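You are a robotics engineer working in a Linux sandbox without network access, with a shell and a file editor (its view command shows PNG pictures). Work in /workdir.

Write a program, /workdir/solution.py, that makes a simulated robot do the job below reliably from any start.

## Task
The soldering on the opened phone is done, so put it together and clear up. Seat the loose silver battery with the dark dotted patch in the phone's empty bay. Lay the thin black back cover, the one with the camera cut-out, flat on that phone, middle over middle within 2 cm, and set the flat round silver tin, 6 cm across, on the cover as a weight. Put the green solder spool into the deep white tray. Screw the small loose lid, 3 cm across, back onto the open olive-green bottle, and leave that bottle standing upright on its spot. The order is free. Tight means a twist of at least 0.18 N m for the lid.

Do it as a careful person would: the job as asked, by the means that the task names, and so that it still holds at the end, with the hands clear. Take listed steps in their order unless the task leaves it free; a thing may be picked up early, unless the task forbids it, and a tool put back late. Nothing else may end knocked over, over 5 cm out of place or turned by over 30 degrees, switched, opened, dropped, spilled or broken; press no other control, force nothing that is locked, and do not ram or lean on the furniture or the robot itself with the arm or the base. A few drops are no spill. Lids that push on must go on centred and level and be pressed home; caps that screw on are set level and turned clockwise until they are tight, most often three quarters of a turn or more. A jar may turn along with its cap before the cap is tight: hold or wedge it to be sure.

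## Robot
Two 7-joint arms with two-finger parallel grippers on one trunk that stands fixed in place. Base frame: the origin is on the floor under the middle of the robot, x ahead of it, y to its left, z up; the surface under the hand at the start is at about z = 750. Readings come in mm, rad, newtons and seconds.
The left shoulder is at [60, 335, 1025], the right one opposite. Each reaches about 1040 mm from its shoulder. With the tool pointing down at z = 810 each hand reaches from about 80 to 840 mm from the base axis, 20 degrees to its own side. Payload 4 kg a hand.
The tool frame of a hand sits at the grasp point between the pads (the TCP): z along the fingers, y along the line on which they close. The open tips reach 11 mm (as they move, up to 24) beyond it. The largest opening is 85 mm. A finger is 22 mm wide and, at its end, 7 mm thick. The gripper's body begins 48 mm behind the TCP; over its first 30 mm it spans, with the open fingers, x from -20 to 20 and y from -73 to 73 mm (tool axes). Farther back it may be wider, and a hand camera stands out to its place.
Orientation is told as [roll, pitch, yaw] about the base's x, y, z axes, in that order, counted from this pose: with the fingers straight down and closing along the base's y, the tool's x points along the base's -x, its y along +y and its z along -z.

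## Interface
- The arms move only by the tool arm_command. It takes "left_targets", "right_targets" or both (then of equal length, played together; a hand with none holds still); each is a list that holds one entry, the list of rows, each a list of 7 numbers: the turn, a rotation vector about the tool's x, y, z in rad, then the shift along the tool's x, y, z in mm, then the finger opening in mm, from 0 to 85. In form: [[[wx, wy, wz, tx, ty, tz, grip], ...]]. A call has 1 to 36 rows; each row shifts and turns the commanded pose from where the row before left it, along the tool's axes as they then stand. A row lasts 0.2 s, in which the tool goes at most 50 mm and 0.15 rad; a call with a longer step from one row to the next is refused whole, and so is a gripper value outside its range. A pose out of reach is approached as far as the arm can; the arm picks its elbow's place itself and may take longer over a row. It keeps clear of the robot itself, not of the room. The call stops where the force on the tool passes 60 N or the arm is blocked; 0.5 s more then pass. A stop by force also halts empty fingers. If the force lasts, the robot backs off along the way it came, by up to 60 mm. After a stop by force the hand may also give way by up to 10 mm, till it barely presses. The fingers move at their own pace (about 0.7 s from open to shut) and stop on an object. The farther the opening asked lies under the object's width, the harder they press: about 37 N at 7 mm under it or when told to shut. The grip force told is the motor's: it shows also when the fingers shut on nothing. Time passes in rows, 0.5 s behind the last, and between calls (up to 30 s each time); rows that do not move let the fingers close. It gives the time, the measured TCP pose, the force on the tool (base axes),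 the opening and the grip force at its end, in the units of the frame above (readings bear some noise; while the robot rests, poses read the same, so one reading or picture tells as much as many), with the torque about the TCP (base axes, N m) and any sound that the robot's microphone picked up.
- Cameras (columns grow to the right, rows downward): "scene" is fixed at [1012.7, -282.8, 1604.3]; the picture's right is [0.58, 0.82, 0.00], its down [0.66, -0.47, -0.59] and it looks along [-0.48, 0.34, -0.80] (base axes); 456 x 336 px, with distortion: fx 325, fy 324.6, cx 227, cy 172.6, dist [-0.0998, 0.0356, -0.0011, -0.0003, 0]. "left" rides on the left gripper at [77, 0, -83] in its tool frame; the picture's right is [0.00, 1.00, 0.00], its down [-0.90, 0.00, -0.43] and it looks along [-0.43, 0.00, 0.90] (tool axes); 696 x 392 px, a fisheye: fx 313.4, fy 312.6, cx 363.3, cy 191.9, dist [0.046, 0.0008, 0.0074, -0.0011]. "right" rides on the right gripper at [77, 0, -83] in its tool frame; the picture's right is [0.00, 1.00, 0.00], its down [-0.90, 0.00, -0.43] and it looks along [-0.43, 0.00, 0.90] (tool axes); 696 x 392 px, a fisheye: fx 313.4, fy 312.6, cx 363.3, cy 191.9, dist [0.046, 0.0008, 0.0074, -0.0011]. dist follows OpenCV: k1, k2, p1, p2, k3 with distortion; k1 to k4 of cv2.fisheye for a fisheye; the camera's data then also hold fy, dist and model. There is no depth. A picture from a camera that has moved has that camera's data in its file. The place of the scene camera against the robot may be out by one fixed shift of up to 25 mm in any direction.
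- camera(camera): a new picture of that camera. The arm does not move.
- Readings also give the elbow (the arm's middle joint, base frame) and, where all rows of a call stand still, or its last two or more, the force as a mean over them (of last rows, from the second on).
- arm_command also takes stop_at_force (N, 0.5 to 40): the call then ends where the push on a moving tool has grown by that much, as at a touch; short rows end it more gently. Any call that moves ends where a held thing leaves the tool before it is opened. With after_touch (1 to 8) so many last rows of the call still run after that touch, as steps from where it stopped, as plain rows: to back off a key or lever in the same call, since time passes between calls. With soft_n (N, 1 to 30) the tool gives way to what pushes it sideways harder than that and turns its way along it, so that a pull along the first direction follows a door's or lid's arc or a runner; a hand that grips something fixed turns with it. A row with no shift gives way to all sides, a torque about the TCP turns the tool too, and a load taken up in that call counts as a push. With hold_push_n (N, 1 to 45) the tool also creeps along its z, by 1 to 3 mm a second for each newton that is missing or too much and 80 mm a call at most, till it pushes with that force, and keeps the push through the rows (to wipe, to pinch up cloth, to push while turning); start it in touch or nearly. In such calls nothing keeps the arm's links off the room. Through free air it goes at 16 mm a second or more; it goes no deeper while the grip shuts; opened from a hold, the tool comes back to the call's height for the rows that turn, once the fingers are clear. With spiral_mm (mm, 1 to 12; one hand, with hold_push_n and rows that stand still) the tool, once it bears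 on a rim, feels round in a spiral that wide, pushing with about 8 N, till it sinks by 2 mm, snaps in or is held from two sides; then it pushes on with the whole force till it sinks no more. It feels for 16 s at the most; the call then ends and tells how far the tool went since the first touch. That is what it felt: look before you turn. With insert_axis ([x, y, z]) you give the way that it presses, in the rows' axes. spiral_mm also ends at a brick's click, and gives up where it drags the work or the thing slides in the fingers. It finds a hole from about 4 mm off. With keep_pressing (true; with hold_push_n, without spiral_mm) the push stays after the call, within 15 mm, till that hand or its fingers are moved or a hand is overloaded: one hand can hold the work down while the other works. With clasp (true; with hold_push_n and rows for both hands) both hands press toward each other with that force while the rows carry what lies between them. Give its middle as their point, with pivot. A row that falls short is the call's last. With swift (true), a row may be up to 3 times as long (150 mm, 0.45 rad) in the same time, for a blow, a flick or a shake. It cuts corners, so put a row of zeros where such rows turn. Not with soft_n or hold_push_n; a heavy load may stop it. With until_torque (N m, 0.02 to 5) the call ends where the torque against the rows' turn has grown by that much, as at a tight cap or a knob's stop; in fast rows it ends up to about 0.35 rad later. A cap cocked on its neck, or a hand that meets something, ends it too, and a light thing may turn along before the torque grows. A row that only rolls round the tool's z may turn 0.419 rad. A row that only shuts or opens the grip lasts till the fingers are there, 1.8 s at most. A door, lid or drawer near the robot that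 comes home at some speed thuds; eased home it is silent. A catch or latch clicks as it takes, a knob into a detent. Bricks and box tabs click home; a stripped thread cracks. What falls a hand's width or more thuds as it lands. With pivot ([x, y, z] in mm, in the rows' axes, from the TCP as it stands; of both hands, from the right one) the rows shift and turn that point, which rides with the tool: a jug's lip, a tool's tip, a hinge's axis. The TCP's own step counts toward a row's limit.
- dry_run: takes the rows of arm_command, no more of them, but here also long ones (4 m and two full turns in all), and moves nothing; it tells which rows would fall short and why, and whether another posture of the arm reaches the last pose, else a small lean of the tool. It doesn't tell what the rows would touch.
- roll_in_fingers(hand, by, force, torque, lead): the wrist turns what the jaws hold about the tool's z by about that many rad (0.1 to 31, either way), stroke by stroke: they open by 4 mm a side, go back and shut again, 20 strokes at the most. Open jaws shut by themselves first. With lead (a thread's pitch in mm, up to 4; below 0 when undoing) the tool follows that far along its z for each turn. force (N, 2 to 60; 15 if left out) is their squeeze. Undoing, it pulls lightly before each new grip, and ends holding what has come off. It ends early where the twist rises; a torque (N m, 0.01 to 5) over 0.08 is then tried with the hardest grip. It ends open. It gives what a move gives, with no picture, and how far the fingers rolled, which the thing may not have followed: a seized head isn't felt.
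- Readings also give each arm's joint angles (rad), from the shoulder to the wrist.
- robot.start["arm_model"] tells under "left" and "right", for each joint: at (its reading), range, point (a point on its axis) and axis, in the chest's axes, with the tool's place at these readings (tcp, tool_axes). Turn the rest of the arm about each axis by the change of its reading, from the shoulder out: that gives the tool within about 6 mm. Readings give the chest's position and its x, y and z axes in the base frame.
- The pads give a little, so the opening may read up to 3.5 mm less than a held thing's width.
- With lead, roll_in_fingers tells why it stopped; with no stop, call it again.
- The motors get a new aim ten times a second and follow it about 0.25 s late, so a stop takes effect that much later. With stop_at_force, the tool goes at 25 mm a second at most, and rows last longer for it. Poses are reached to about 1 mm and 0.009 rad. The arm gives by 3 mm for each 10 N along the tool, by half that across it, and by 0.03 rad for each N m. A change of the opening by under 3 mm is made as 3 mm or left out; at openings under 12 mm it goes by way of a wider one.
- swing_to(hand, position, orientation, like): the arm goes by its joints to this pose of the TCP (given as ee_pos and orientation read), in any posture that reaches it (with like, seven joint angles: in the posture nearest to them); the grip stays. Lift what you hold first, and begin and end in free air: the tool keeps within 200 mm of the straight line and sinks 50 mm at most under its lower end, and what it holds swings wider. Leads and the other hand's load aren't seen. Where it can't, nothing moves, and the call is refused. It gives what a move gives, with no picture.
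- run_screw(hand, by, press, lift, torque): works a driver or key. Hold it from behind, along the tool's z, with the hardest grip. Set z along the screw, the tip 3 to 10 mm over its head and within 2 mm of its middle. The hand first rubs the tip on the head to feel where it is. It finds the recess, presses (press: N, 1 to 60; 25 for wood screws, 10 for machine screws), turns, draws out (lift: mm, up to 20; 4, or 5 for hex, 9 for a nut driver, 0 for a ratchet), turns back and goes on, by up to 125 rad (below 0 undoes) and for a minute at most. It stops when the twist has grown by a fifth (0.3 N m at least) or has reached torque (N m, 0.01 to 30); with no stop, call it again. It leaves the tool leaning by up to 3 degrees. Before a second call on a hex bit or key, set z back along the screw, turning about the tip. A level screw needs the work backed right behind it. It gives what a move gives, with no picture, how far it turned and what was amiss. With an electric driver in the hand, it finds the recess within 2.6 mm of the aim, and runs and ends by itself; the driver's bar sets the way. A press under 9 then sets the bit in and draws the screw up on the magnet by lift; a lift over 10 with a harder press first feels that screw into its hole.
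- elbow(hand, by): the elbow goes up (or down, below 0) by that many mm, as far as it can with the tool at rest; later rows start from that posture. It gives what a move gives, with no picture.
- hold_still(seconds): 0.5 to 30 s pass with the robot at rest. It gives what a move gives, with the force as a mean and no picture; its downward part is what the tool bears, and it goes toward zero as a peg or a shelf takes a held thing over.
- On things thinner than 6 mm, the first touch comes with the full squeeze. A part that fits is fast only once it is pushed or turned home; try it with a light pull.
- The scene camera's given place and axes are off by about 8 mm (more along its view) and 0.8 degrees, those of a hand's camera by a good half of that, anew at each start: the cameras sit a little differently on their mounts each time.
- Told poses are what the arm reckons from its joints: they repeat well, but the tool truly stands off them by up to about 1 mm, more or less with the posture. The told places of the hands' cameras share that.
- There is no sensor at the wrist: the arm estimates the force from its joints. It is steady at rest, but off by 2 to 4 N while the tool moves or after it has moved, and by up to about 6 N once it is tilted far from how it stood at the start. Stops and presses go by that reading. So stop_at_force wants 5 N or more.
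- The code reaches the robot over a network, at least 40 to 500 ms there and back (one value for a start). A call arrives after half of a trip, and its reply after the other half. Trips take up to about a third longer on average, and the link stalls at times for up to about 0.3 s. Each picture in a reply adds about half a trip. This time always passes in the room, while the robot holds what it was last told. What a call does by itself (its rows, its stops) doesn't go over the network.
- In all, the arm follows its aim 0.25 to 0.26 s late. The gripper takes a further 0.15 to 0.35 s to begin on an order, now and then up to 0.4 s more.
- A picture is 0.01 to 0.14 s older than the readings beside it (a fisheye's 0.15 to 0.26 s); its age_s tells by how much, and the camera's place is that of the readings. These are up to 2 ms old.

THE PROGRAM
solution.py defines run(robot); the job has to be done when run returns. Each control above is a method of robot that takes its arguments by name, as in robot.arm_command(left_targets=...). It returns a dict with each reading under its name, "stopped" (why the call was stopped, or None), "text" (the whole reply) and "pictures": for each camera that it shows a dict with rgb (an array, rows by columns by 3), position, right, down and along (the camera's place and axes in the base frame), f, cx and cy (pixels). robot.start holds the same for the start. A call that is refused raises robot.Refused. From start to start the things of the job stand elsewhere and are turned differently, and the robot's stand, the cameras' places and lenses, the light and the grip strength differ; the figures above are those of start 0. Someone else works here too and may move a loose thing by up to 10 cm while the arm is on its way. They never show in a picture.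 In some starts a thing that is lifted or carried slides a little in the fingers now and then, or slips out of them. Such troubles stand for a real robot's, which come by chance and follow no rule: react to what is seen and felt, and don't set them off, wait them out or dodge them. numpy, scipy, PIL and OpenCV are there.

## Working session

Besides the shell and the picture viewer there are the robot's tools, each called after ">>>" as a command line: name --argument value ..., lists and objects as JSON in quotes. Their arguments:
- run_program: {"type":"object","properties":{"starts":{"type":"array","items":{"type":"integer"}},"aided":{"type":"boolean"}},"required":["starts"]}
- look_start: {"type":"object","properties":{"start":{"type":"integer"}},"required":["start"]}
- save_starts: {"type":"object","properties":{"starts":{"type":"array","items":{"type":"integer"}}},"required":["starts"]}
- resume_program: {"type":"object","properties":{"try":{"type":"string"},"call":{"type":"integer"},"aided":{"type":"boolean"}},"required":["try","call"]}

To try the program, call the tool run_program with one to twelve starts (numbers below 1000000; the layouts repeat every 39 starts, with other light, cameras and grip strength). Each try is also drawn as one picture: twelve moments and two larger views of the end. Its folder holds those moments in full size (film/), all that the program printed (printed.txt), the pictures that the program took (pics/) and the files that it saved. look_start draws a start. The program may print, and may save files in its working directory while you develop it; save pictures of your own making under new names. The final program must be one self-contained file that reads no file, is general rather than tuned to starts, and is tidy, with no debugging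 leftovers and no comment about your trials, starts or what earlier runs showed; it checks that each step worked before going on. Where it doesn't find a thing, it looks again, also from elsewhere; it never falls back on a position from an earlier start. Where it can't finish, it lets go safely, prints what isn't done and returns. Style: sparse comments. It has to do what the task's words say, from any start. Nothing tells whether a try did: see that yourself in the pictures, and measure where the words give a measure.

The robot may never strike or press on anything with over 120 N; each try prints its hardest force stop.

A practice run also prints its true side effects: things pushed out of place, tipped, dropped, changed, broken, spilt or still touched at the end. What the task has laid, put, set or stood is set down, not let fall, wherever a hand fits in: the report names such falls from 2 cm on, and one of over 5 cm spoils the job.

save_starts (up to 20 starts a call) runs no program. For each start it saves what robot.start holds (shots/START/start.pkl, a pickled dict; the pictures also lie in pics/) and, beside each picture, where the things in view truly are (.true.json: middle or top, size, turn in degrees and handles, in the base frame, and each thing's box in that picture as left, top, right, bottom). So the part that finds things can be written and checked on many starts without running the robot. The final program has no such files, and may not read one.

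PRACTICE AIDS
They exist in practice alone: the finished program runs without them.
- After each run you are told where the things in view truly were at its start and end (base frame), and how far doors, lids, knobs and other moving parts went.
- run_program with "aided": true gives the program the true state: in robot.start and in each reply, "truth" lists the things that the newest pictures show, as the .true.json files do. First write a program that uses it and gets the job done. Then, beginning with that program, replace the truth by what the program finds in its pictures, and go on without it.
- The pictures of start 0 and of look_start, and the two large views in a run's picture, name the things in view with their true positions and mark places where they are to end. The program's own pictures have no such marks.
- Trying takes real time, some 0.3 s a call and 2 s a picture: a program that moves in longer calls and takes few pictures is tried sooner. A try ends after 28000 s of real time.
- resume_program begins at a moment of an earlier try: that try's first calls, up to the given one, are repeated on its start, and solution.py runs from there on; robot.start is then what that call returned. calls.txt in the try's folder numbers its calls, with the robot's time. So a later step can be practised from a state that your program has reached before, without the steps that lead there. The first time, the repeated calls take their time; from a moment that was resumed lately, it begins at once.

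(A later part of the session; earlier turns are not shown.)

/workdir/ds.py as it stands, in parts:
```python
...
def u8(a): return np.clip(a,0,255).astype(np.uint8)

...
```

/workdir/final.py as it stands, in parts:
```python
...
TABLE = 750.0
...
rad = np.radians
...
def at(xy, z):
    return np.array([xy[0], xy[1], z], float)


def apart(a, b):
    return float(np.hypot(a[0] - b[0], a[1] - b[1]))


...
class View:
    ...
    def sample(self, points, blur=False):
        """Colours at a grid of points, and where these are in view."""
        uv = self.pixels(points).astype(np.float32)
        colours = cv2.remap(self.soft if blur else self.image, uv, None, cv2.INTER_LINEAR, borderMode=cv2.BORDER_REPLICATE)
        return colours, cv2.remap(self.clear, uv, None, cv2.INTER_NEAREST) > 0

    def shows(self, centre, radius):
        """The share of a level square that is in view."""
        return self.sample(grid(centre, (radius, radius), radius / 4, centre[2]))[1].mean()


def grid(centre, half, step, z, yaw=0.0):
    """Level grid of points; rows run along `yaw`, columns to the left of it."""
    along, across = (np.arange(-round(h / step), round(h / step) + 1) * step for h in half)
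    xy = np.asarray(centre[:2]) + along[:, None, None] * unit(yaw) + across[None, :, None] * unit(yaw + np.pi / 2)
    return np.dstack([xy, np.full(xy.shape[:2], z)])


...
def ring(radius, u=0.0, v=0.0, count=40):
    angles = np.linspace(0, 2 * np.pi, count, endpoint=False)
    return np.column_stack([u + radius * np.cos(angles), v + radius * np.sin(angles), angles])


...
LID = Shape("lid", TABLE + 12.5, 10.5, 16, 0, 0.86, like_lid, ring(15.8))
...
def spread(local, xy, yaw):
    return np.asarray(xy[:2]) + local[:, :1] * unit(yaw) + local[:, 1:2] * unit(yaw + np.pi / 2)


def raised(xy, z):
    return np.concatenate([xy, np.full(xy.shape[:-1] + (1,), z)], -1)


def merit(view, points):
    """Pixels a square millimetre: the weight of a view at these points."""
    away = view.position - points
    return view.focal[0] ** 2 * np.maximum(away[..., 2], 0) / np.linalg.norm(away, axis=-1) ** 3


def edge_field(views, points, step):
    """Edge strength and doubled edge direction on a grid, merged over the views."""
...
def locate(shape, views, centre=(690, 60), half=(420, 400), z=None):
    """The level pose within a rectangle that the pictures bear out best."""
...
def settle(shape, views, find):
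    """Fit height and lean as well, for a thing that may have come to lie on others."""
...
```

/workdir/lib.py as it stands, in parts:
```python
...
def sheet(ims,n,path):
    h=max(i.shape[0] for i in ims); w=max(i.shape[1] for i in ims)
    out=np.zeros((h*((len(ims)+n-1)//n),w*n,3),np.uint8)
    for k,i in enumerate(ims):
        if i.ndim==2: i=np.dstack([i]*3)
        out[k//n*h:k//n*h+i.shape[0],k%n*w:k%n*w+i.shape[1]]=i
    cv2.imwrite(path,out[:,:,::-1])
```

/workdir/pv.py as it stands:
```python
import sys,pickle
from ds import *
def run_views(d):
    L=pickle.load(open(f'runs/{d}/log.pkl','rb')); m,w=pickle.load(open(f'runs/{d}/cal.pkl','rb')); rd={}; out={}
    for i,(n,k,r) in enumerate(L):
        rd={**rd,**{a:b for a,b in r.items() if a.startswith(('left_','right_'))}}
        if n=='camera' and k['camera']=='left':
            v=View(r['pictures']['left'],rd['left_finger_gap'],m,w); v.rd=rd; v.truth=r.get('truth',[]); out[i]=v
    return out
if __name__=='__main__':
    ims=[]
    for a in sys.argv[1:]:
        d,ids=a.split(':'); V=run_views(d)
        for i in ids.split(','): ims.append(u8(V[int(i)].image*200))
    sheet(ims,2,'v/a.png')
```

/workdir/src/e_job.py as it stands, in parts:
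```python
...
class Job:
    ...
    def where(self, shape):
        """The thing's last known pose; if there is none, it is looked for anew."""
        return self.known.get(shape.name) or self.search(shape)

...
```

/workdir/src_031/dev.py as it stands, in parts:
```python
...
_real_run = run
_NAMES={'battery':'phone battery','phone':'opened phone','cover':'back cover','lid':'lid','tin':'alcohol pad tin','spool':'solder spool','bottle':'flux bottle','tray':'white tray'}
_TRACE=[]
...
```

```bash
cd /workdir; for s in 26 28 32; do echo "== $s"; awk '/staged/{n++} {if(n>='$([ $s = 28 ] && echo 2 || echo 3)') print}' runs/033_start$s/trace.txt | grep -v "go<fly\|draw_back\|LOC bottle" | head -42 | cut -c1-150; done
```

```text
== 26
!!!!! let_go staged
121 t218 l set_grip<let_go<let_go [556.7, 260.0, 823.1] F [0.2, -1.2, 2.8] g 48.3 q    
126   pic ['look_round', 'search']
129   pic ['look_round', 'search']
     LOC lid 2 0.84 [647.  101.7] 0.0 z761.5  err [169.  -95.3] 0.0 ztrue [748.0, 778.0] tilt 35 LOW
     SET lid 2 0.79 [640.4 102.2] 0.0 z765.4  err [162.4 -94.8] 0.0 ztrue [748.0, 778.0] tilt 35 LOW
     LOC lid 2 0.85 [642.9 103.5] 0.0 z769.5  err [164.9 -93.5] 0.0 ztrue [748.0, 778.0] tilt 35 LOW
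     SET lid 2 0.80 [638.5 103.4] 0.0 z770.0  err [160.5 -93.6] 0.0 ztrue [748.0, 778.0] tilt 35 LOW
     LOC lid 2 0.88 [639.4 105.3] 0.0 z777.5  err [161.4 -91.7] 0.0 ztrue [748.0, 778.0] tilt 35 LOW
     SET lid 2 0.81 [633.5 105.6] 0.0 z783.1  err [155.5 -91.4] 0.0 ztrue [748.0, 778.0] tilt 35 LOW
132   pic ['survey', 'search']
135   pic ['survey', 'search']
138   pic ['survey', 'search']
141   pic ['survey', 'search']
144   pic ['survey', 'search']
147   pic ['survey', 'search']
     LOC lid 6 0.76 [643.7 105. ] 0.0 z761.5  err [165.7 -92. ] 0.0 ztrue [748.0, 778.0] tilt 35 LOW
     SET lid 6 0.77 [638.2 104. ] 0.0 z770.1  err [160.2 -93. ] 0.0 ztrue [748.0, 778.0] tilt 35 LOW
     LOC lid 6 0.80 [643.  103.8] 0.0 z769.5  err [165.  -93.2] 0.0 ztrue [748.0, 778.0] tilt 35 LOW
     SET lid 6 0.88 [644.9 104.9] 0.0 z770.5  err [166.9 -92.1] 0.0 ztrue [748.0, 778.0] tilt 35 LOW
     LOC lid 6 0.75 [638.5 103.2] 0.0 z777.5  err [160.5 -93.8] 0.0 ztrue [748.0, 778.0] tilt 35 LOW
     SET lid 6 0.77 [638.2 103.8] 0.0 z770.1  err [160.2 -93.2] 0.0 ztrue [748.0, 778.0] tilt 35 LOW
150   pic ['visit', 'over_bottle']
153   pic ['visit', 'pick']
     LOC lid 1 0.88 [645.3 104.1] 0.0 z770.5  err [167.3 -92.9] 0.0 ztrue [748.0, 778.0] tilt 35 LOW
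154 t272 l go<pick<start_lid [644.8, 104.8, 821.1] F [2.4, -1.2, 2.8] g 47.4 q    
155 t276 l touch<pick<start_lid [645.1, 104.6, 783.0] F [1.5, -0.1, 2.5] g 47.4 q  stopped in row 16 (left hand): the force on the tool changed by as 
156 t277 l go<pick<start_lid [645.2, 104.5, 787.7] F [3.2, -2.1, 0.8] g 47.4 q    
157 t279 l set_grip<grip<pick [645.2, 104.5, 787.4] F [3.2, -2.0, 1.0] g 40.0 q    
158 t281 l set_grip<pick<start_lid [645.2, 104.5, 787.4] F [3.0, -1.9, 0.9] g 48.0 q    
164   pic ['look_round', 'search']
167   pic ['look_round', 'search']
     LOC lid 2 0.70 [609.9 -60.4] 0.0 z761.5  err [ 131.9 -257.4] 0.0 ztrue [748.0, 778.0] tilt 35 LOW
     SET lid 2 0.70 [610.3 -60.1] 0.0 z761.3  err [ 132.3 -257.1] 0.0 ztrue [748.0, 778.0] tilt 35 LOW
     LOC lid 2 0.85 [645.4 109.3] 0.0 z769.5  err [167.4 -87.7] 0.0 ztrue [748.0, 778.0] tilt 35 LOW
     SET lid 2 0.77 [639.6 108.4] 0.0 z770.3  err [161.6 -88.6] 0.0 ztrue [748.0, 778.0] tilt 35 LOW
     LOC lid 2 0.58 [643.3 106.4] 0.0 z777.5  err [165.3 -90.6] 0.0 ztrue [748.0, 778.0] tilt 35 LOW
     SET lid 2 0.76 [639.6 108.4] 0.0 z769.8  err [161.6 -88.6] 0.0 ztrue [748.0, 778.0] tilt 35 LOW
170   pic ['survey', 'search']
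173   pic ['survey', 'search']
176   pic ['survey', 'search']
179   pic ['survey', 'search']
== 28
!!!!! let_go staged
179 t306 l set_grip<let_go<let_go [537.8, 189.7, 825.2] F [-0.4, -0.6, -0.7] g 48.4 q    
184   pic ['look_round', 'search']
187   pic ['look_round', 'search']
     LOC lid 2 0.88 [443.1 126.3] 0.0 z761.5  err [-4.9  0.3] 0.0 ztrue [753.0, 775.0] tilt 17 LOW
     SET lid 2 0.91 [444.2 125.8] 0.0 z765.9  err [-3.8 -0.2] 0.0 ztrue [753.0, 775.0] tilt 17 LOW
     LOC lid 2 0.92 [445.  126.4] 0.0 z769.5  err [-3.   0.4] 0.0 ztrue [753.0, 775.0] tilt 17 
     SET lid 2 0.91 [444.  125.7] 0.0 z766.0  err [-4.  -0.3] 0.0 ztrue [753.0, 775.0] tilt 17 
     LOC lid 2 0.87 [636.3  53.7] 0.0 z777.5  err [188.3 -72.3] 0.0 ztrue [753.0, 775.0] tilt 17 LOW
     SET lid 2 0.79 [640.3  50.9] 0.0 z762.3  err [192.3 -75.1] 0.0 ztrue [753.0, 775.0] tilt 17 LOW
190   pic ['visit', 'over_bottle']
194   pic ['visit', 'pick']
     LOC lid 1 0.96 [444.9 127.2] 0.0 z766.0  err [-3.1  1.2] 0.0 ztrue [753.0, 775.0] tilt 17 
195 t330 l go<pick<start_lid [444.9, 126.9, 816.2] F [-1.3, 1.1, 0.2] g 47.2 q    
196 t333 l touch<pick<start_lid [445.6, 127.0, 784.7] F [-2.2, 1.0, 1.9] g 47.2 q  stopped in row 10 (left hand): the force on the tool changed by as 
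197 t334 l go<touch<pick [444.5, 127.1, 787.9] F [-1.7, 1.0, 0.3] g 47.2 q    
198 t335 l touch<pick<start_lid [444.6, 127.0, 784.8] F [-1.6, 1.5, 2.1] g 47.2 q  stopped in row 3 (left hand): the force on the tool changed by as m
204   pic ['look_round', 'search']
207   pic ['look_round', 'search']
     LOC lid 2 0.95 [445.9 127.1] 0.0 z761.5  err [-2.1  1.1] 0.0 ztrue [753.0, 775.0] tilt 17 
     SET lid 2 0.98 [444.7 125.8] 0.0 z767.8  err [-3.3 -0.2] 0.0 ztrue [753.0, 775.0] tilt 17 
     LOC lid 2 0.98 [444.7 125.7] 0.0 z769.5  err [-3.3 -0.3] 0.0 ztrue [753.0, 775.0] tilt 17 
     SET lid 2 0.98 [444.7 125.9] 0.0 z767.7  err [-3.3 -0.1] 0.0 ztrue [753.0, 775.0] tilt 17 
     LOC lid 2 0.79 [443.5 123.8] 0.0 z777.5  err [-4.5 -2.2] 0.0 ztrue [753.0, 775.0] tilt 17 LOW
     SET lid 2 0.98 [444.7 125.9] 0.0 z767.7  err [-3.3 -0.1] 0.0 ztrue [753.0, 775.0] tilt 17 
!!!!! let_go the fingers did not get round the lid
208 t353 l set_grip<let_go<let_go [450.3, 224.9, 925.0] F [0.1, 0.6, 0.3] g 85.1 q    
211   pic ['visit', 'over_bottle']
215   pic ['visit', 'pick']
     LOC lid 1 0.91 [442.9 127.9] 0.0 z767.7  err [-5.1  1.9] 0.0 ztrue [753.0, 775.0] tilt 17 LOW
216 t363 l go<pick<start_lid [442.8, 128.4, 818.8] F [-0.2, -1.6, 1.3] g 47.2 q    
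217 t366 l touch<pick<start_lid [442.9, 128.6, 784.7] F [-0.2, 0.5, 2.0] g 47.2 q  stopped in row 11 (left hand): the force on the tool changed by as 
218 t367 l go<touch<pick [442.6, 128.1, 788.7] F [0.5, 0.9, 0.6] g 47.2 q    
219 t369 l touch<pick<start_lid [442.5, 127.1, 784.9] F [-0.2, -1.1, 3.1] g 47.2 q  stopped in row 4 (left hand): the force on the tool changed by as 
225   pic ['look_round', 'search']
228   pic ['look_round', 'search']
     LOC lid 2 0.63 [397.8  31.3] 0.0 z761.5  err [-50.2 -94.7] 0.0 ztrue [753.0, 775.0] tilt 17 LOW
     SET lid 2 0.65 [398.9  30.1] 0.0 z757.5  err [-49.1 -95.9] 0.0 ztrue [753.0, 775.0] tilt 17 LOW
     LOC lid 2 0.58 [399.6  28.5] 0.0 z769.5  err [-48.4 -97.5] 0.0 ztrue [753.0, 775.0] tilt 17 LOW
     SET lid 2 0.56 [399.7  27.5] 0.0 z770.6  err [-48.3 -98.5] 0.0 ztrue [753.0, 775.0] tilt 17 LOW
     LOC lid 2 0.63 [589.  122.5] 0.0 z777.5  err [141.   -3.5] 0.0 ztrue [753.0, 775.0] tilt 17 LOW
     SET lid 2 0.60 [583.8 126.3] 0.0 z791.4  err [135.8   0.3] 0.0 ztrue [753.0, 775.0] tilt 17 LOW
== 32
!!!!! let_go staged
103 t164 l set_grip<let_go<let_go [560.0, 219.7, 823.8] F [0.5, 0.0, -0.2] g 48.3 q    
108   pic ['look_round', 'search']
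111   pic ['look_round', 'search']
     LOC lid 2 0.84 [645.   50.8] 0.0 z761.5  err [166.  -98.2] 0.0 ztrue [750.0, 777.0] tilt 27 LOW
     SET lid 2 0.71 [634.6  54.3] 0.0 z771.3  err [155.6 -94.7] 0.0 ztrue [750.0, 777.0] tilt 27 LOW
     LOC lid 2 0.72 [477.  151.8] 0.0 z769.5  err [-2.   2.8] 0.0 ztrue [750.0, 777.0] tilt 27 LOW
     SET lid 2 0.82 [478.2 148.9] 0.0 z770.1  err [-0.8 -0.1] 0.0 ztrue [750.0, 777.0] tilt 27 LOW
     LOC lid 2 0.75 [479.3 151.5] 0.0 z777.5  err [0.3 2.5] 0.0 ztrue [750.0, 777.0] tilt 27 LOW
     SET lid 2 0.81 [478.1 148.9] 0.0 z770.0  err [-0.9 -0.1] 0.0 ztrue [750.0, 777.0] tilt 27 LOW
114   pic ['survey', 'search']
117   pic ['survey', 'search']
120   pic ['survey', 'search']
123   pic ['survey', 'search']
126   pic ['survey', 'search']
129   pic ['survey', 'search']
     LOC lid 6 0.71 [641.5  53.6] 0.0 z761.5  err [162.5 -95.4] 0.0 ztrue [750.0, 777.0] tilt 27 LOW
     SET lid 6 0.60 [640.9  54. ] 0.0 z762.6  err [161.9 -95. ] 0.0 ztrue [750.0, 777.0] tilt 27 LOW
     LOC lid 6 0.73 [ 609.  -113.3] 0.0 z769.5  err [ 130.  -262.3] 0.0 ztrue [750.0, 777.0] tilt 27 LOW
     SET lid 6 0.74 [ 612.1 -112.5] 0.0 z780.0  err [ 133.1 -261.5] 0.0 ztrue [750.0, 777.0] tilt 27 LOW
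     LOC lid 6 0.73 [ 611.1 -112.9] 0.0 z777.5  err [ 132.1 -261.9] 0.0 ztrue [750.0, 777.0] tilt 27 LOW
     SET lid 6 0.74 [ 611.9 -112.5] 0.0 z779.1  err [ 132.9 -261.5] 0.0 ztrue [750.0, 777.0] tilt 27 LOW
132   pic ['survey', 'search']
135   pic ['survey', 'search']
138   pic ['survey', 'search']
141   pic ['survey', 'search']
144   pic ['survey', 'search']
147   pic ['survey', 'search']
     LOC lid 6 0.69 [477.8 148.8] 0.0 z761.5  err [-1.2 -0.2] 0.0 ztrue [750.0, 777.0] tilt 27 LOW
     SET lid 6 0.71 [477.7 149. ] 0.0 z763.5  err [-1.3  0. ] 0.0 ztrue [750.0, 777.0] tilt 27 LOW
     LOC lid 6 0.84 [643.1  54. ] 0.0 z769.5  err [164.1 -95. ] 0.0 ztrue [750.0, 777.0] tilt 27 LOW
     SET lid 6 0.83 [643.2  54. ] 0.0 z769.6  err [164.2 -95. ] 0.0 ztrue [750.0, 777.0] tilt 27 LOW
     LOC lid 6 0.66 [346.7 -17.3] 0.0 z777.5  err [-132.3 -166.3] 0.0 ztrue [750.0, 777.0] tilt 27 LOW
     SET lid 6 0.62 [345.9 -18.4] 0.0 z777.2  err [-133.1 -167.4] 0.0 ztrue [750.0, 777.0] tilt 27 LOW
150   pic ['visit', 'over_bottle']
153   pic ['visit', 'pick']
     LOC lid 1 0.46 [642.7  51.8] 0.0 z769.6  err [163.7 -97.2] 0.0 ztrue [750.0, 777.0] tilt 27 LOW
157   pic ['look_round', 'search']
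160   pic ['look_round', 'search']
     LOC lid 2 0.56 [ 604.6 -113.9] 0.0 z761.5  err [ 125.6 -262.9] 0.0 ztrue [750.0, 777.0] tilt 27 LOW
     SET lid 2 0.70 [ 607.3 -111.4] 0.0 z760.8  err [ 128.3 -260.4] 0.0 ztrue [750.0, 777.0] tilt 27 LOW
     LOC lid 2 0.72 [642.6  53.8] 0.0 z769.5  err [163.6 -95.2] 0.0 ztrue [750.0, 777.0] tilt 27 LOW
```

```bash
cd /workdir; python pv.py 033_start26:126,129 033_start28:187,194 033_start32:108,111
```

```text
(no output)
```

View /workdir/v/a.png

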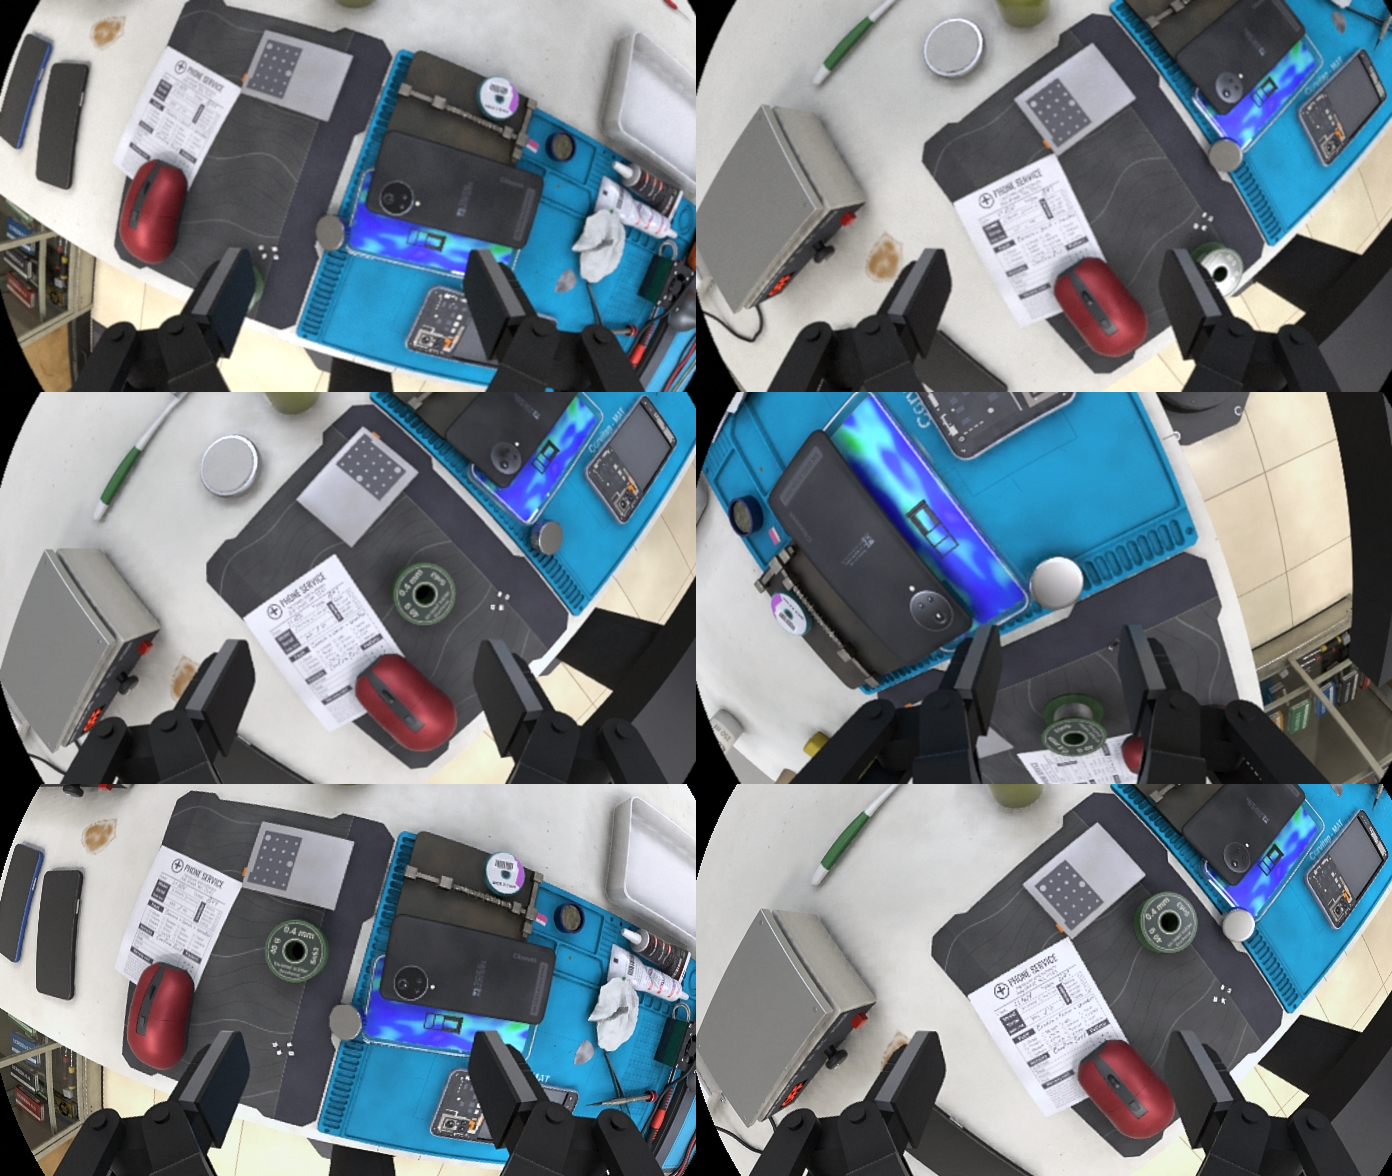

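```bash
cd /workdir; for s in 26 28; do echo "== $s"; grep -B7 -A14 "go<carry<.*left the tool\|has been moved" runs/033_start$s/trace.txt | grep -v "go<fly\|draw_back\|pic \|z8[45]" | cut -c1-135; done
```

```text
== 26
     LOC bottle 1 0.94 [703.  261.1] 0.0 z835.6  err [-0.   0.1] 0.0 ztrue [750.0, 833.0] tilt 0 
781 t1294 l go<close_in<pick [687.9, 264.4, 815.6] F [1.1, -0.4, 1.8] g 85.1 q    
     LOC bottle 1 0.96 [702.9 261.1] 0.0 z835.6  err [-0.1  0.1] 0.0 ztrue [750.0, 833.0] tilt 0 
783 t1296 l go<close_in<pick [704.5, 262.5, 800.3] F [1.9, -1.7, -0.6] g 85.1 q    
784 t1298 l set_grip<grip<pick [704.9, 262.7, 801.0] F [0.2, -0.7, -1.2] g 49.9 q    
785 t1299 l go<carry<move_bottle [707.4, 264.2, 844.2] F [0.8, 0.5, 0.2] g 30.1 q  stopped in row 3 (left hand): the held thing left th
!!!!! let_go the left arm did not get there (stopped in row 3 (left hand): the held thing left the tool; the commanded pose is now the 
786 t1301 l set_grip<let_go<let_go [707.4, 264.2, 844.4] F [0.9, 0.5, 0.2] g 85.1 q    
     LOC bottle 2 0.88 [710.5 265.2] 0.0 z834.0  err [1.5 0.2] 0.0 ztrue [750.0, 833.0] tilt 0 
     SET bottle 2 0.86 [710.8 264.8] 0.0 z833.6  err [ 1.8 -0.2] 0.0 ztrue [750.0, 833.0] tilt 0 
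     SET bottle 2 0.87 [711.3 266. ] 0.0 z832.4  err [2.3 1. ] 0.0 ztrue [750.0, 833.0] tilt 0 
--
     LOC bottle 1 0.86 [701.1 265.7] 0.0 z832.4  err [-7.9  0.7] 0.0 ztrue [750.0, 833.0] tilt 0 
     LOC bottle 1 0.90 [710.6 264.6] 0.0 z832.4  err [ 1.6 -0.4] 0.0 ztrue [750.0, 833.0] tilt 0 
!!!!! let_go the bottle has been moved
799 t1320 l set_grip<let_go<let_go [657.9, 271.6, 843.1] F [1.1, -0.5, 0.8] g 85.1 q    
     LOC bottle 1 0.86 [710.9 264.8] 0.0 z832.4  err [ 1.9 -0.2] 0.0 ztrue [750.0, 833.0] tilt 0 
     LOC bottle 1 0.86 [710.8 264.8] 0.0 z832.4  err [ 1.8 -0.2] 0.0 ztrue [750.0, 833.0] tilt 0 
806 t1329 l go<close_in<pick [674.9, 268.1, 828.2] F [-0.1, 0.8, 0.2] g 85.1 q    
     LOC bottle 1 0.93 [710.  264.6] 0.0 z832.4  err [ 1.  -0.4] 0.0 ztrue [750.0, 833.0] tilt 0 
808 t1332 l go<close_in<pick [692.4, 266.5, 812.9] F [1.8, 0.1, 1.0] g 85.1 q    
     LOC bottle 1 0.96 [710.4 264.8] 0.0 z832.4  err [ 1.4 -0.2] 0.0 ztrue [750.0, 833.0] tilt 0 
810 t1334 l go<close_in<pick [709.8, 265.1, 797.7] F [0.6, -0.1, 1.3] g 85.1 q    
811 t1336 l set_grip<grip<pick [709.6, 265.0, 797.9] F [0.8, -0.6, 0.6] g 49.9 q    
812 t1337 l go<carry<carry [708.7, 264.7, 844.8] F [1.5, -0.7, -1.2] g 49.9 q    
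813 t1340 l go<carry<carry [744.7, 27.0, 844.8] F [2.9, 1.2, 2.6] g 29.4 q  stopped in row 11 (left hand): the held thing left the tool
!!!!! let_go the left arm did not get there (stopped in row 11 (left hand): the held thing left the tool; the commanded pose is now the
814 t1341 l set_grip<let_go<let_go [744.3, 26.9, 844.6] F [2.7, 1.4, 2.6] g 85.1 q    
     LOC bottle 2 0.90 [742.8  75.7] 0.0 z834.0  err [0.8 0.7] 0.0 ztrue [750.0, 833.0] tilt 0 
     SET bottle 2 0.86 [743.7  75. ] 0.0 z835.2  err [ 1.7 -0. ] 0.0 ztrue [750.0, 833.0] tilt 0 
     SET bottle 2 0.87 [743.7  75. ] 0.0 z835.1  err [ 1.7 -0. ] 0.0 ztrue [750.0, 833.0] tilt 0 
== 28
     LOC bottle 1 0.97 [765.8  49.2] 0.0 z816.7  err [ 7.8 -2.8] 0.0 ztrue [750.0, 833.0] tilt 0 
61 t115 l go<close_in<pick [731.4, 61.3, 811.4] F [-1.3, 1.3, -1.0] g 85.1 q    
     LOC bottle 1 0.91 [764.3  49.6] 0.0 z816.7  err [ 6.3 -2.4] 0.0 ztrue [750.0, 833.0] tilt 0 
63 t117 l go<close_in<pick [748.6, 54.6, 797.0] F [0.1, 1.9, 0.6] g 85.1 q    
     LOC bottle 1 0.71 [759.3  51.5] 0.0 z816.7  err [ 1.3 -0.5] 0.0 ztrue [750.0, 833.0] tilt 0 
!!!!! let_go the bottle has been moved
65 t118 l set_grip<let_go<let_go [748.5, 54.6, 797.2] F [0.2, 1.9, 0.7] g 85.1 q    
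     LOC bottle 1 0.98 [767.   48.9] 0.0 z816.7  err [ 9.  -3.1] 0.0 ztrue [750.0, 833.0] tilt 0 
--
     LOC bottle 1 0.98 [767.   48.9] 0.0 z816.7  err [ 9.  -3.1] 0.0 ztrue [750.0, 833.0] tilt 0 
79 t138 l go<close_in<pick [732.9, 61.1, 811.7] F [-1.0, 1.8, 0.0] g 85.1 q    
     LOC bottle 1 0.91 [764.   49.7] 0.0 z816.7  err [ 6.  -2.3] 0.0 ztrue [750.0, 833.0] tilt 0 
81 t141 l go<close_in<pick [748.3, 54.0, 796.7] F [0.2, 2.4, 0.0] g 85.1 q    
     LOC bottle 1 0.72 [760.5  51.8] 0.0 z816.7  err [ 2.5 -0.2] 0.0 ztrue [750.0, 833.0] tilt 0 
!!!!! let_go the bottle has been moved
83 t142 l set_grip<let_go<let_go [748.3, 54.2, 797.3] F [0.2, 2.4, 0.0] g 85.1 q    
95 t169 l swing<fly<visit [710.9, 72.9, 935.2] F [-1.1, 0.5, -0.6] g 85.1 q [0.4, 0.6, -0.0, 1.8, -0.1, -0.1, 0.1]   
--
     LOC bottle 1 0.89 [763.7  49.5] 0.0 z816.7  err [ 5.7 -2.5] 0.0 ztrue [750.0, 833.0] tilt 0 
101 t176 l go<close_in<pick [751.9, 56.2, 797.0] F [-1.3, 1.6, -0.7] g 85.1 q    
     LOC bottle 1 0.78 [760.2  50.9] 0.0 z816.7  err [ 2.2 -1.1] 0.0 ztrue [750.0, 833.0] tilt 0 
103 t178 l go<close_in<pick [767.8, 49.8, 781.9] F [0.2, 1.1, -0.4] g 85.1 q    
104 t180 l set_grip<grip<pick [768.9, 49.5, 782.0] F [-0.9, 1.1, -0.5] g 49.7 q    
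105 t182 l go<carry<move_bottle [769.8, 50.7, 833.1] F [-0.9, 0.2, -0.2] g 29.5 q  stopped in row 5 (left hand): the held thing left th
!!!!! let_go the left arm did not get there (stopped in row 5 (left hand): the held thing left the tool; the commanded pose is now the 
106 t184 l set_grip<let_go<let_go [769.9, 50.7, 832.9] F [-1.0, 0.2, -0.3] g 85.1 q    
     LOC bottle 2 0.93 [756.1  55.6] 0.0 z834.0  err [-0.9 -0.4] 0.0 ztrue [750.0, 833.0] tilt 0 
     SET bottle 2 0.91 [756.9  55.8] 0.0 z832.4  err [-0.1 -0.2] 0.0 ztrue [750.0, 833.0] tilt 0 
--
     LOC bottle 1 0.95 [756.2  55.2] 0.0 z832.4  err [-0.8 -0.8] 0.0 ztrue [750.0, 833.0] tilt 0 
128 t217 l go<close_in<pick [741.8, 64.7, 812.4] F [-1.0, 0.7, 0.8] g 85.1 q    
     LOC bottle 1 0.96 [756.   55.6] 0.0 z832.4  err [-1.  -0.4] 0.0 ztrue [750.0, 833.0] tilt 0 
130 t220 l go<close_in<pick [756.2, 55.7, 797.8] F [-0.8, 2.9, 0.5] g 85.1 q    
131 t221 l set_grip<grip<pick [756.2, 56.0, 797.9] F [-0.7, 3.0, 0.5] g 51.1 q    
132 t223 l go<carry<carry [756.5, 56.2, 845.3] F [-0.8, 1.0, 1.8] g 29.5 q  stopped in row 4 (left hand): the held thing left the tool;
!!!!! let_go the left arm did not get there (stopped in row 4 (left hand): the held thing left the tool; the commanded pose is now the 
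133 t225 l set_grip<let_go<let_go [756.4, 56.2, 845.4] F [-0.8, 0.9, 1.5] g 84.8 q    
     LOC bottle 2 0.94 [756.5  52.2] 0.0 z834.0  err [-0.5  0.2] 0.0 ztrue [750.0, 833.0] tilt 0 
     SET bottle 2 0.94 [756.7  52.2] 0.0 z833.3  err [-0.3  0.2] 0.0 ztrue [750.0, 833.0] tilt 0 
     SET bottle 2 0.94 [756.7  52.2] 0.0 z833.3  err [-0.3  0.2] 0.0 ztrue [750.0, 833.0] tilt 0 
```

```bash
cd /workdir; cat > t14.py <<'E'
from pv import *
def hide(views,f,shape):
    for v in views: v.hide(raised(f.xy+ring(shape.radius+4)[:,:2],f.z))
cases=[('033_start26',(126,129),(556,260),(478,197)),('033_start28',(184,187),(538,190),(448,126)),('033_start32',(108,111),(560,220),(479,149))]
for d,ids,near,true in cases:
    V=run_views(d); over=[V[i] for i in sorted(V)[:6]]; views=[V[i] for i in ids]
    print(d)
    for k in range(4):
        t=time.time()
        fs=[settle(LID,views,locate(LID,views,near,(170,170),z=TABLE+10.5+r)) for r in (1,9,17)]
        f=max(fs,key=lambda f:f.score); old=locate(LID,over,f.xy,(9,9),f.z)
        print('  ',np.round(f.xy),round(f.z,1),round(f.score,2),np.round(np.degrees(f.lean)),'err',round(apart(f.xy,true)),'old',round(old.score,2),round(apart(old.xy,f.xy)),'t',round(time.time()-t,1))
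        hide(views,f,LID)
E
python t14.py
```

```text
033_start26
   [633. 106.] 783.1 0.81 [-0. -0.] err 180 old 0.66 3 t 0.8
   [477. 198.] 762.8 0.77 [-0.  0.] err 2 old 0.0 14 t 0.9
   [410.  87.] 772.6 0.58 [0. 0.] err 129 old 0.57 13 t 0.9
   [472. 416.] 769.3 0.52 [-0. -0.] err 219 old 0.41 4 t 0.8
033_start28
   [444. 126.] 766.1 0.91 [ 0. -0.] err 4 old 0.0 13 t 0.9
   [641.  54.] 772.7 0.85 [-0.  0.] err 206 old 0.71 5 t 0.7
   [409.  27.] 774.8 0.63 [-0.  0.] err 107 old 0.48 11 t 0.8
   [446.  31.] 758.8 0.43 [0. 0.] err 95 old 0.57 4 t 0.8
033_start32
   [478. 149.] 770.0 0.82 [0. 0.] err 1 old 0.03 3 t 0.9
   [638.  51.] 765.7 0.8 [-0.  0.] err 187 old 0.47 3 t 0.7
   [471. 366.] 767.3 0.55 [ 0. -0.] err 217 old 0.51 6 t 0.7
   [615. 125.] 822.2 0.62 [-0. -0.] err 138 old 0.3 8 t 0.8
```

```bash
cd /workdir; cat > t15.py <<'E'
from pv import *
for d in sorted(glob.glob('runs/028*'))+sorted(glob.glob('runs/030*')):
    V=run_views(d[5:]); out=[]
    for i,v in V.items():
        c=[t for t in v.truth if t['name']=='back cover']
        if not c: continue
        c=c[0]; p=spread(np.array([[-55.,-19]]),c['centre'],rad(c['yaw']))[0]
        if c['centre'][2]<770 and v.shows(at(p,763),16)>0.9: out.append(round(locate(LID,[v],p,(6,6),c['centre'][2]+2).score,2))
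    print(d,sorted(out)[::-1][:8])
E
python t15.py
```

```text
runs/028_start15 [0.47, 0.46, 0.15, 0.05, 0.0, 0.0, 0.0, 0.0]
runs/028_start16 [0.35, 0.32, 0.18, 0.17, 0.17, 0.09, 0.08, 0.05]
runs/028_start17 [0.25, 0.13, 0.0, 0.0, 0.0, 0.0, 0.0, 0.0]
runs/028_start18 [0.33, 0.06, 0.0, 0.0, 0.0, 0.0, 0.0, 0.0]
runs/028_start19 [0.5, 0.07, 0.0, 0.0, 0.0, 0.0, 0.0, 0.0]
runs/028_start20 [0.39, 0.29, 0.28, 0.0, 0.0, 0.0, 0.0, 0.0]
runs/028_start21 [0.45, 0.14, 0.0, 0.0, 0.0, 0.0, 0.0, 0.0]
runs/028_start22 [0.34, 0.25, 0.14, 0.0, 0.0, 0.0, 0.0, 0.0]
runs/030_start23 [0.5, 0.43, 0.42, 0.41, 0.41, 0.18, 0.16, 0.1]
runs/030_start25 [0.32, 0.31, 0.24, 0.08, 0.0, 0.0, 0.0, 0.0]
runs/030_start26 [0.98, 0.98, 0.98, 0.98, 0.97, 0.97, 0.97, 0.97]
runs/030_start28 [0.95, 0.95, 0.94, 0.94, 0.94, 0.94, 0.94, 0.93]
runs/030_start30 [0.43, 0.42, 0.42, 0.41, 0.08, 0.0, 0.0, 0.0]
runs/030_start31 [0.99, 0.99, 0.99, 0.99, 0.99, 0.99, 0.99, 0.99]
```

```bash
cd /workdir; cat > t15.py <<'E'
from pv import *
ims=[]
for d in ('030_start26','030_start28','030_start31'):
    V=run_views(d); out=[]
    for i,v in V.items():
        c=[t for t in v.truth if t['name']=='back cover']
        if not c: continue
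        c=c[0]; p=spread(np.array([[-55.,-19]]),c['centre'],rad(c['yaw']))[0]
        if c['centre'][2]<770 and v.shows(at(p,763),16)>0.9: out.append((round(locate(LID,[v],p,(6,6),c['centre'][2]+2).score,2),i,c['centre'],c['yaw'],c['tilt']))
    out.sort(reverse=True); print(d,out[:2],out[-3:]); ims+=[u8(V[o[1]].image*200) for o in out[:2]]
sheet(ims,2,'v/a.png')
E
python t15.py
```

```text
030_start26 [(0.98, 416, [424.0, 13.0, 762.0], -89.0, 0), (0.98, 354, [424.0, 13.0, 762.0], -89.0, 0)] [(0.0, 20, [550.0, 103.0, 765.0], -85.0, 0), (0.0, 8, [550.0, 103.0, 765.0], -85.0, 0), (0.0, 5, [550.0, 103.0, 765.0], -85.0, 0)]
030_start28 [(0.95, 583, [424.0, -37.0, 762.0], -89.0, 0), (0.95, 237, [424.0, -37.0, 762.0], -89.0, 0)] [(0.0, 20, [550.0, 53.0, 765.0], -85.0, 0), (0.0, 8, [550.0, 53.0, 765.0], -85.0, 0), (0.0, 5, [550.0, 53.0, 765.0], -85.0, 0)]
030_start31 [(0.99, 764, [371.0, -88.0, 762.0], -87.0, 0), (0.99, 736, [371.0, -88.0, 762.0], -87.0, 0)] [(0.0, 68, [499.0, 5.0, 765.0], -85.0, 0), (0.0, 65, [499.0, 5.0, 765.0], -85.0, 0), (0.0, 8, [500.0, 4.0, 765.0], -85.0, 0)]
```

View /workdir/v/a.png

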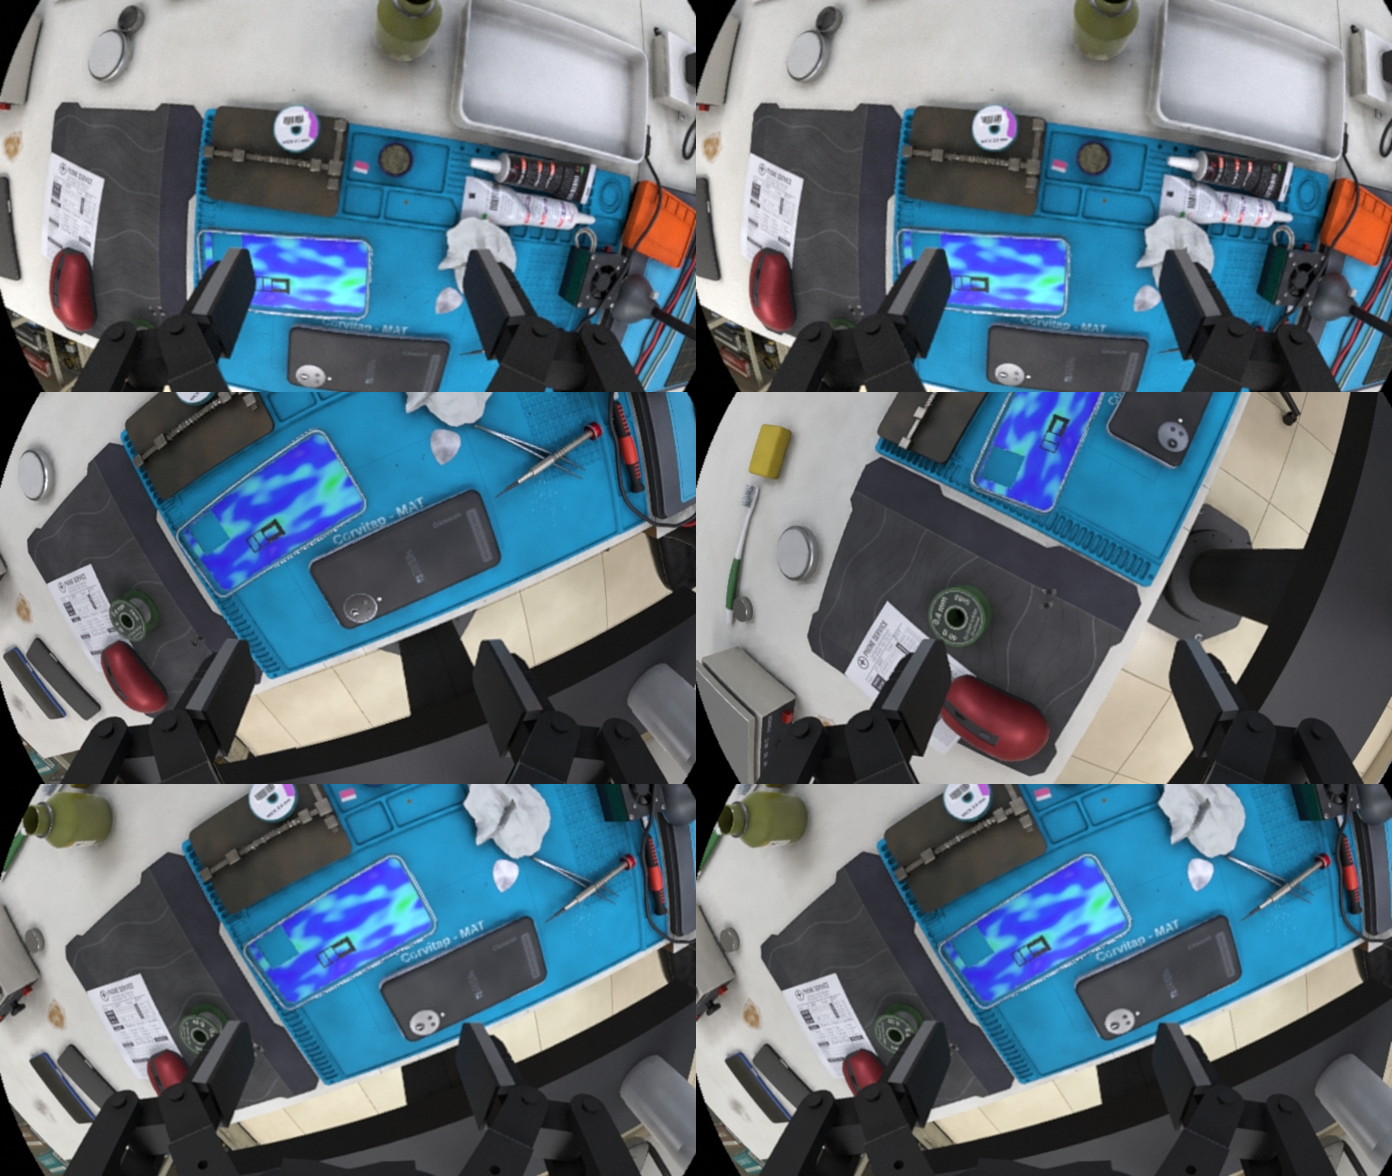

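```bash
cd /workdir; cat > t16.py <<'E'
from pv import *
from scipy.ndimage import map_coordinates
ims=[]
for d in ('033_start26','033_start36','032_start29','032_start27'):
    V=run_views(d); over=[V[i] for i in sorted(V)[:6]]; T={}
    for v in over: T.update({t['name']:t for t in v.truth if not(t['name']=='lid' and t['centre'][0]>900)})
    pts=grid((660,90),(360,330),2,TABLE+3)
    f,w=edge_field(over,pts,2); busy=np.where(w>0.01,np.linalg.norm(f,axis=2)**2,0.5).astype(np.float32)
    B=cv2.GaussianBlur(busy,(0,0),10)
    num=0;den=1e-6
    for v in over:
        c,s=v.sample(pts); k=(s*merit(v,pts)**3)[...,None]; num=num+c*k; den=den+k
    im=u8(num/den*200).copy(); bm=np.dstack([u8(B*700)]*3).copy()
    def look(P): return map_coordinates(B,((P-pts[0,0,:2])/2).T,order=1,mode='nearest')
    c=lambda n:np.array(T[n].get('centre',T[n].get('top'))[:2])
    spot=np.array([690,260]) if d=='033_start26' else np.array([700,200])
    for a,b in ((c('phone battery'),c('opened phone')-(0,18)),(c('lid'),spot-(130,-20)),(c('flux bottle'),spot),(c('alcohol pad tin'),c('opened phone')+(35,-30)),(c('solder spool'),c('white tray')+(-55,40))):
        opts=[]
        for s in itertools.product(np.linspace(0,1,5),repeat=2):
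            via=a+(b-a)*s; L=apart(a,via)+apart(via,b)
            P=np.vstack([np.linspace(p,q,int(apart(p,q)/10)+1,endpoint=False) for p,q in((a,via),(via,b))])
            opts.append((0.3*L+3*L*np.mean(look(P)),tuple(via)))
        via=min(opts)[1]
        for I in(im,bm): cv2.polylines(I,[np.int32((np.array([a,via,b])-pts[0,0,:2])[:,::-1]/2)],False,(255,0,0),1)
    ims+=[im,bm]
sheet(ims,4,'v/a.png')
E
python t16.py
```

```text
(no output)
```

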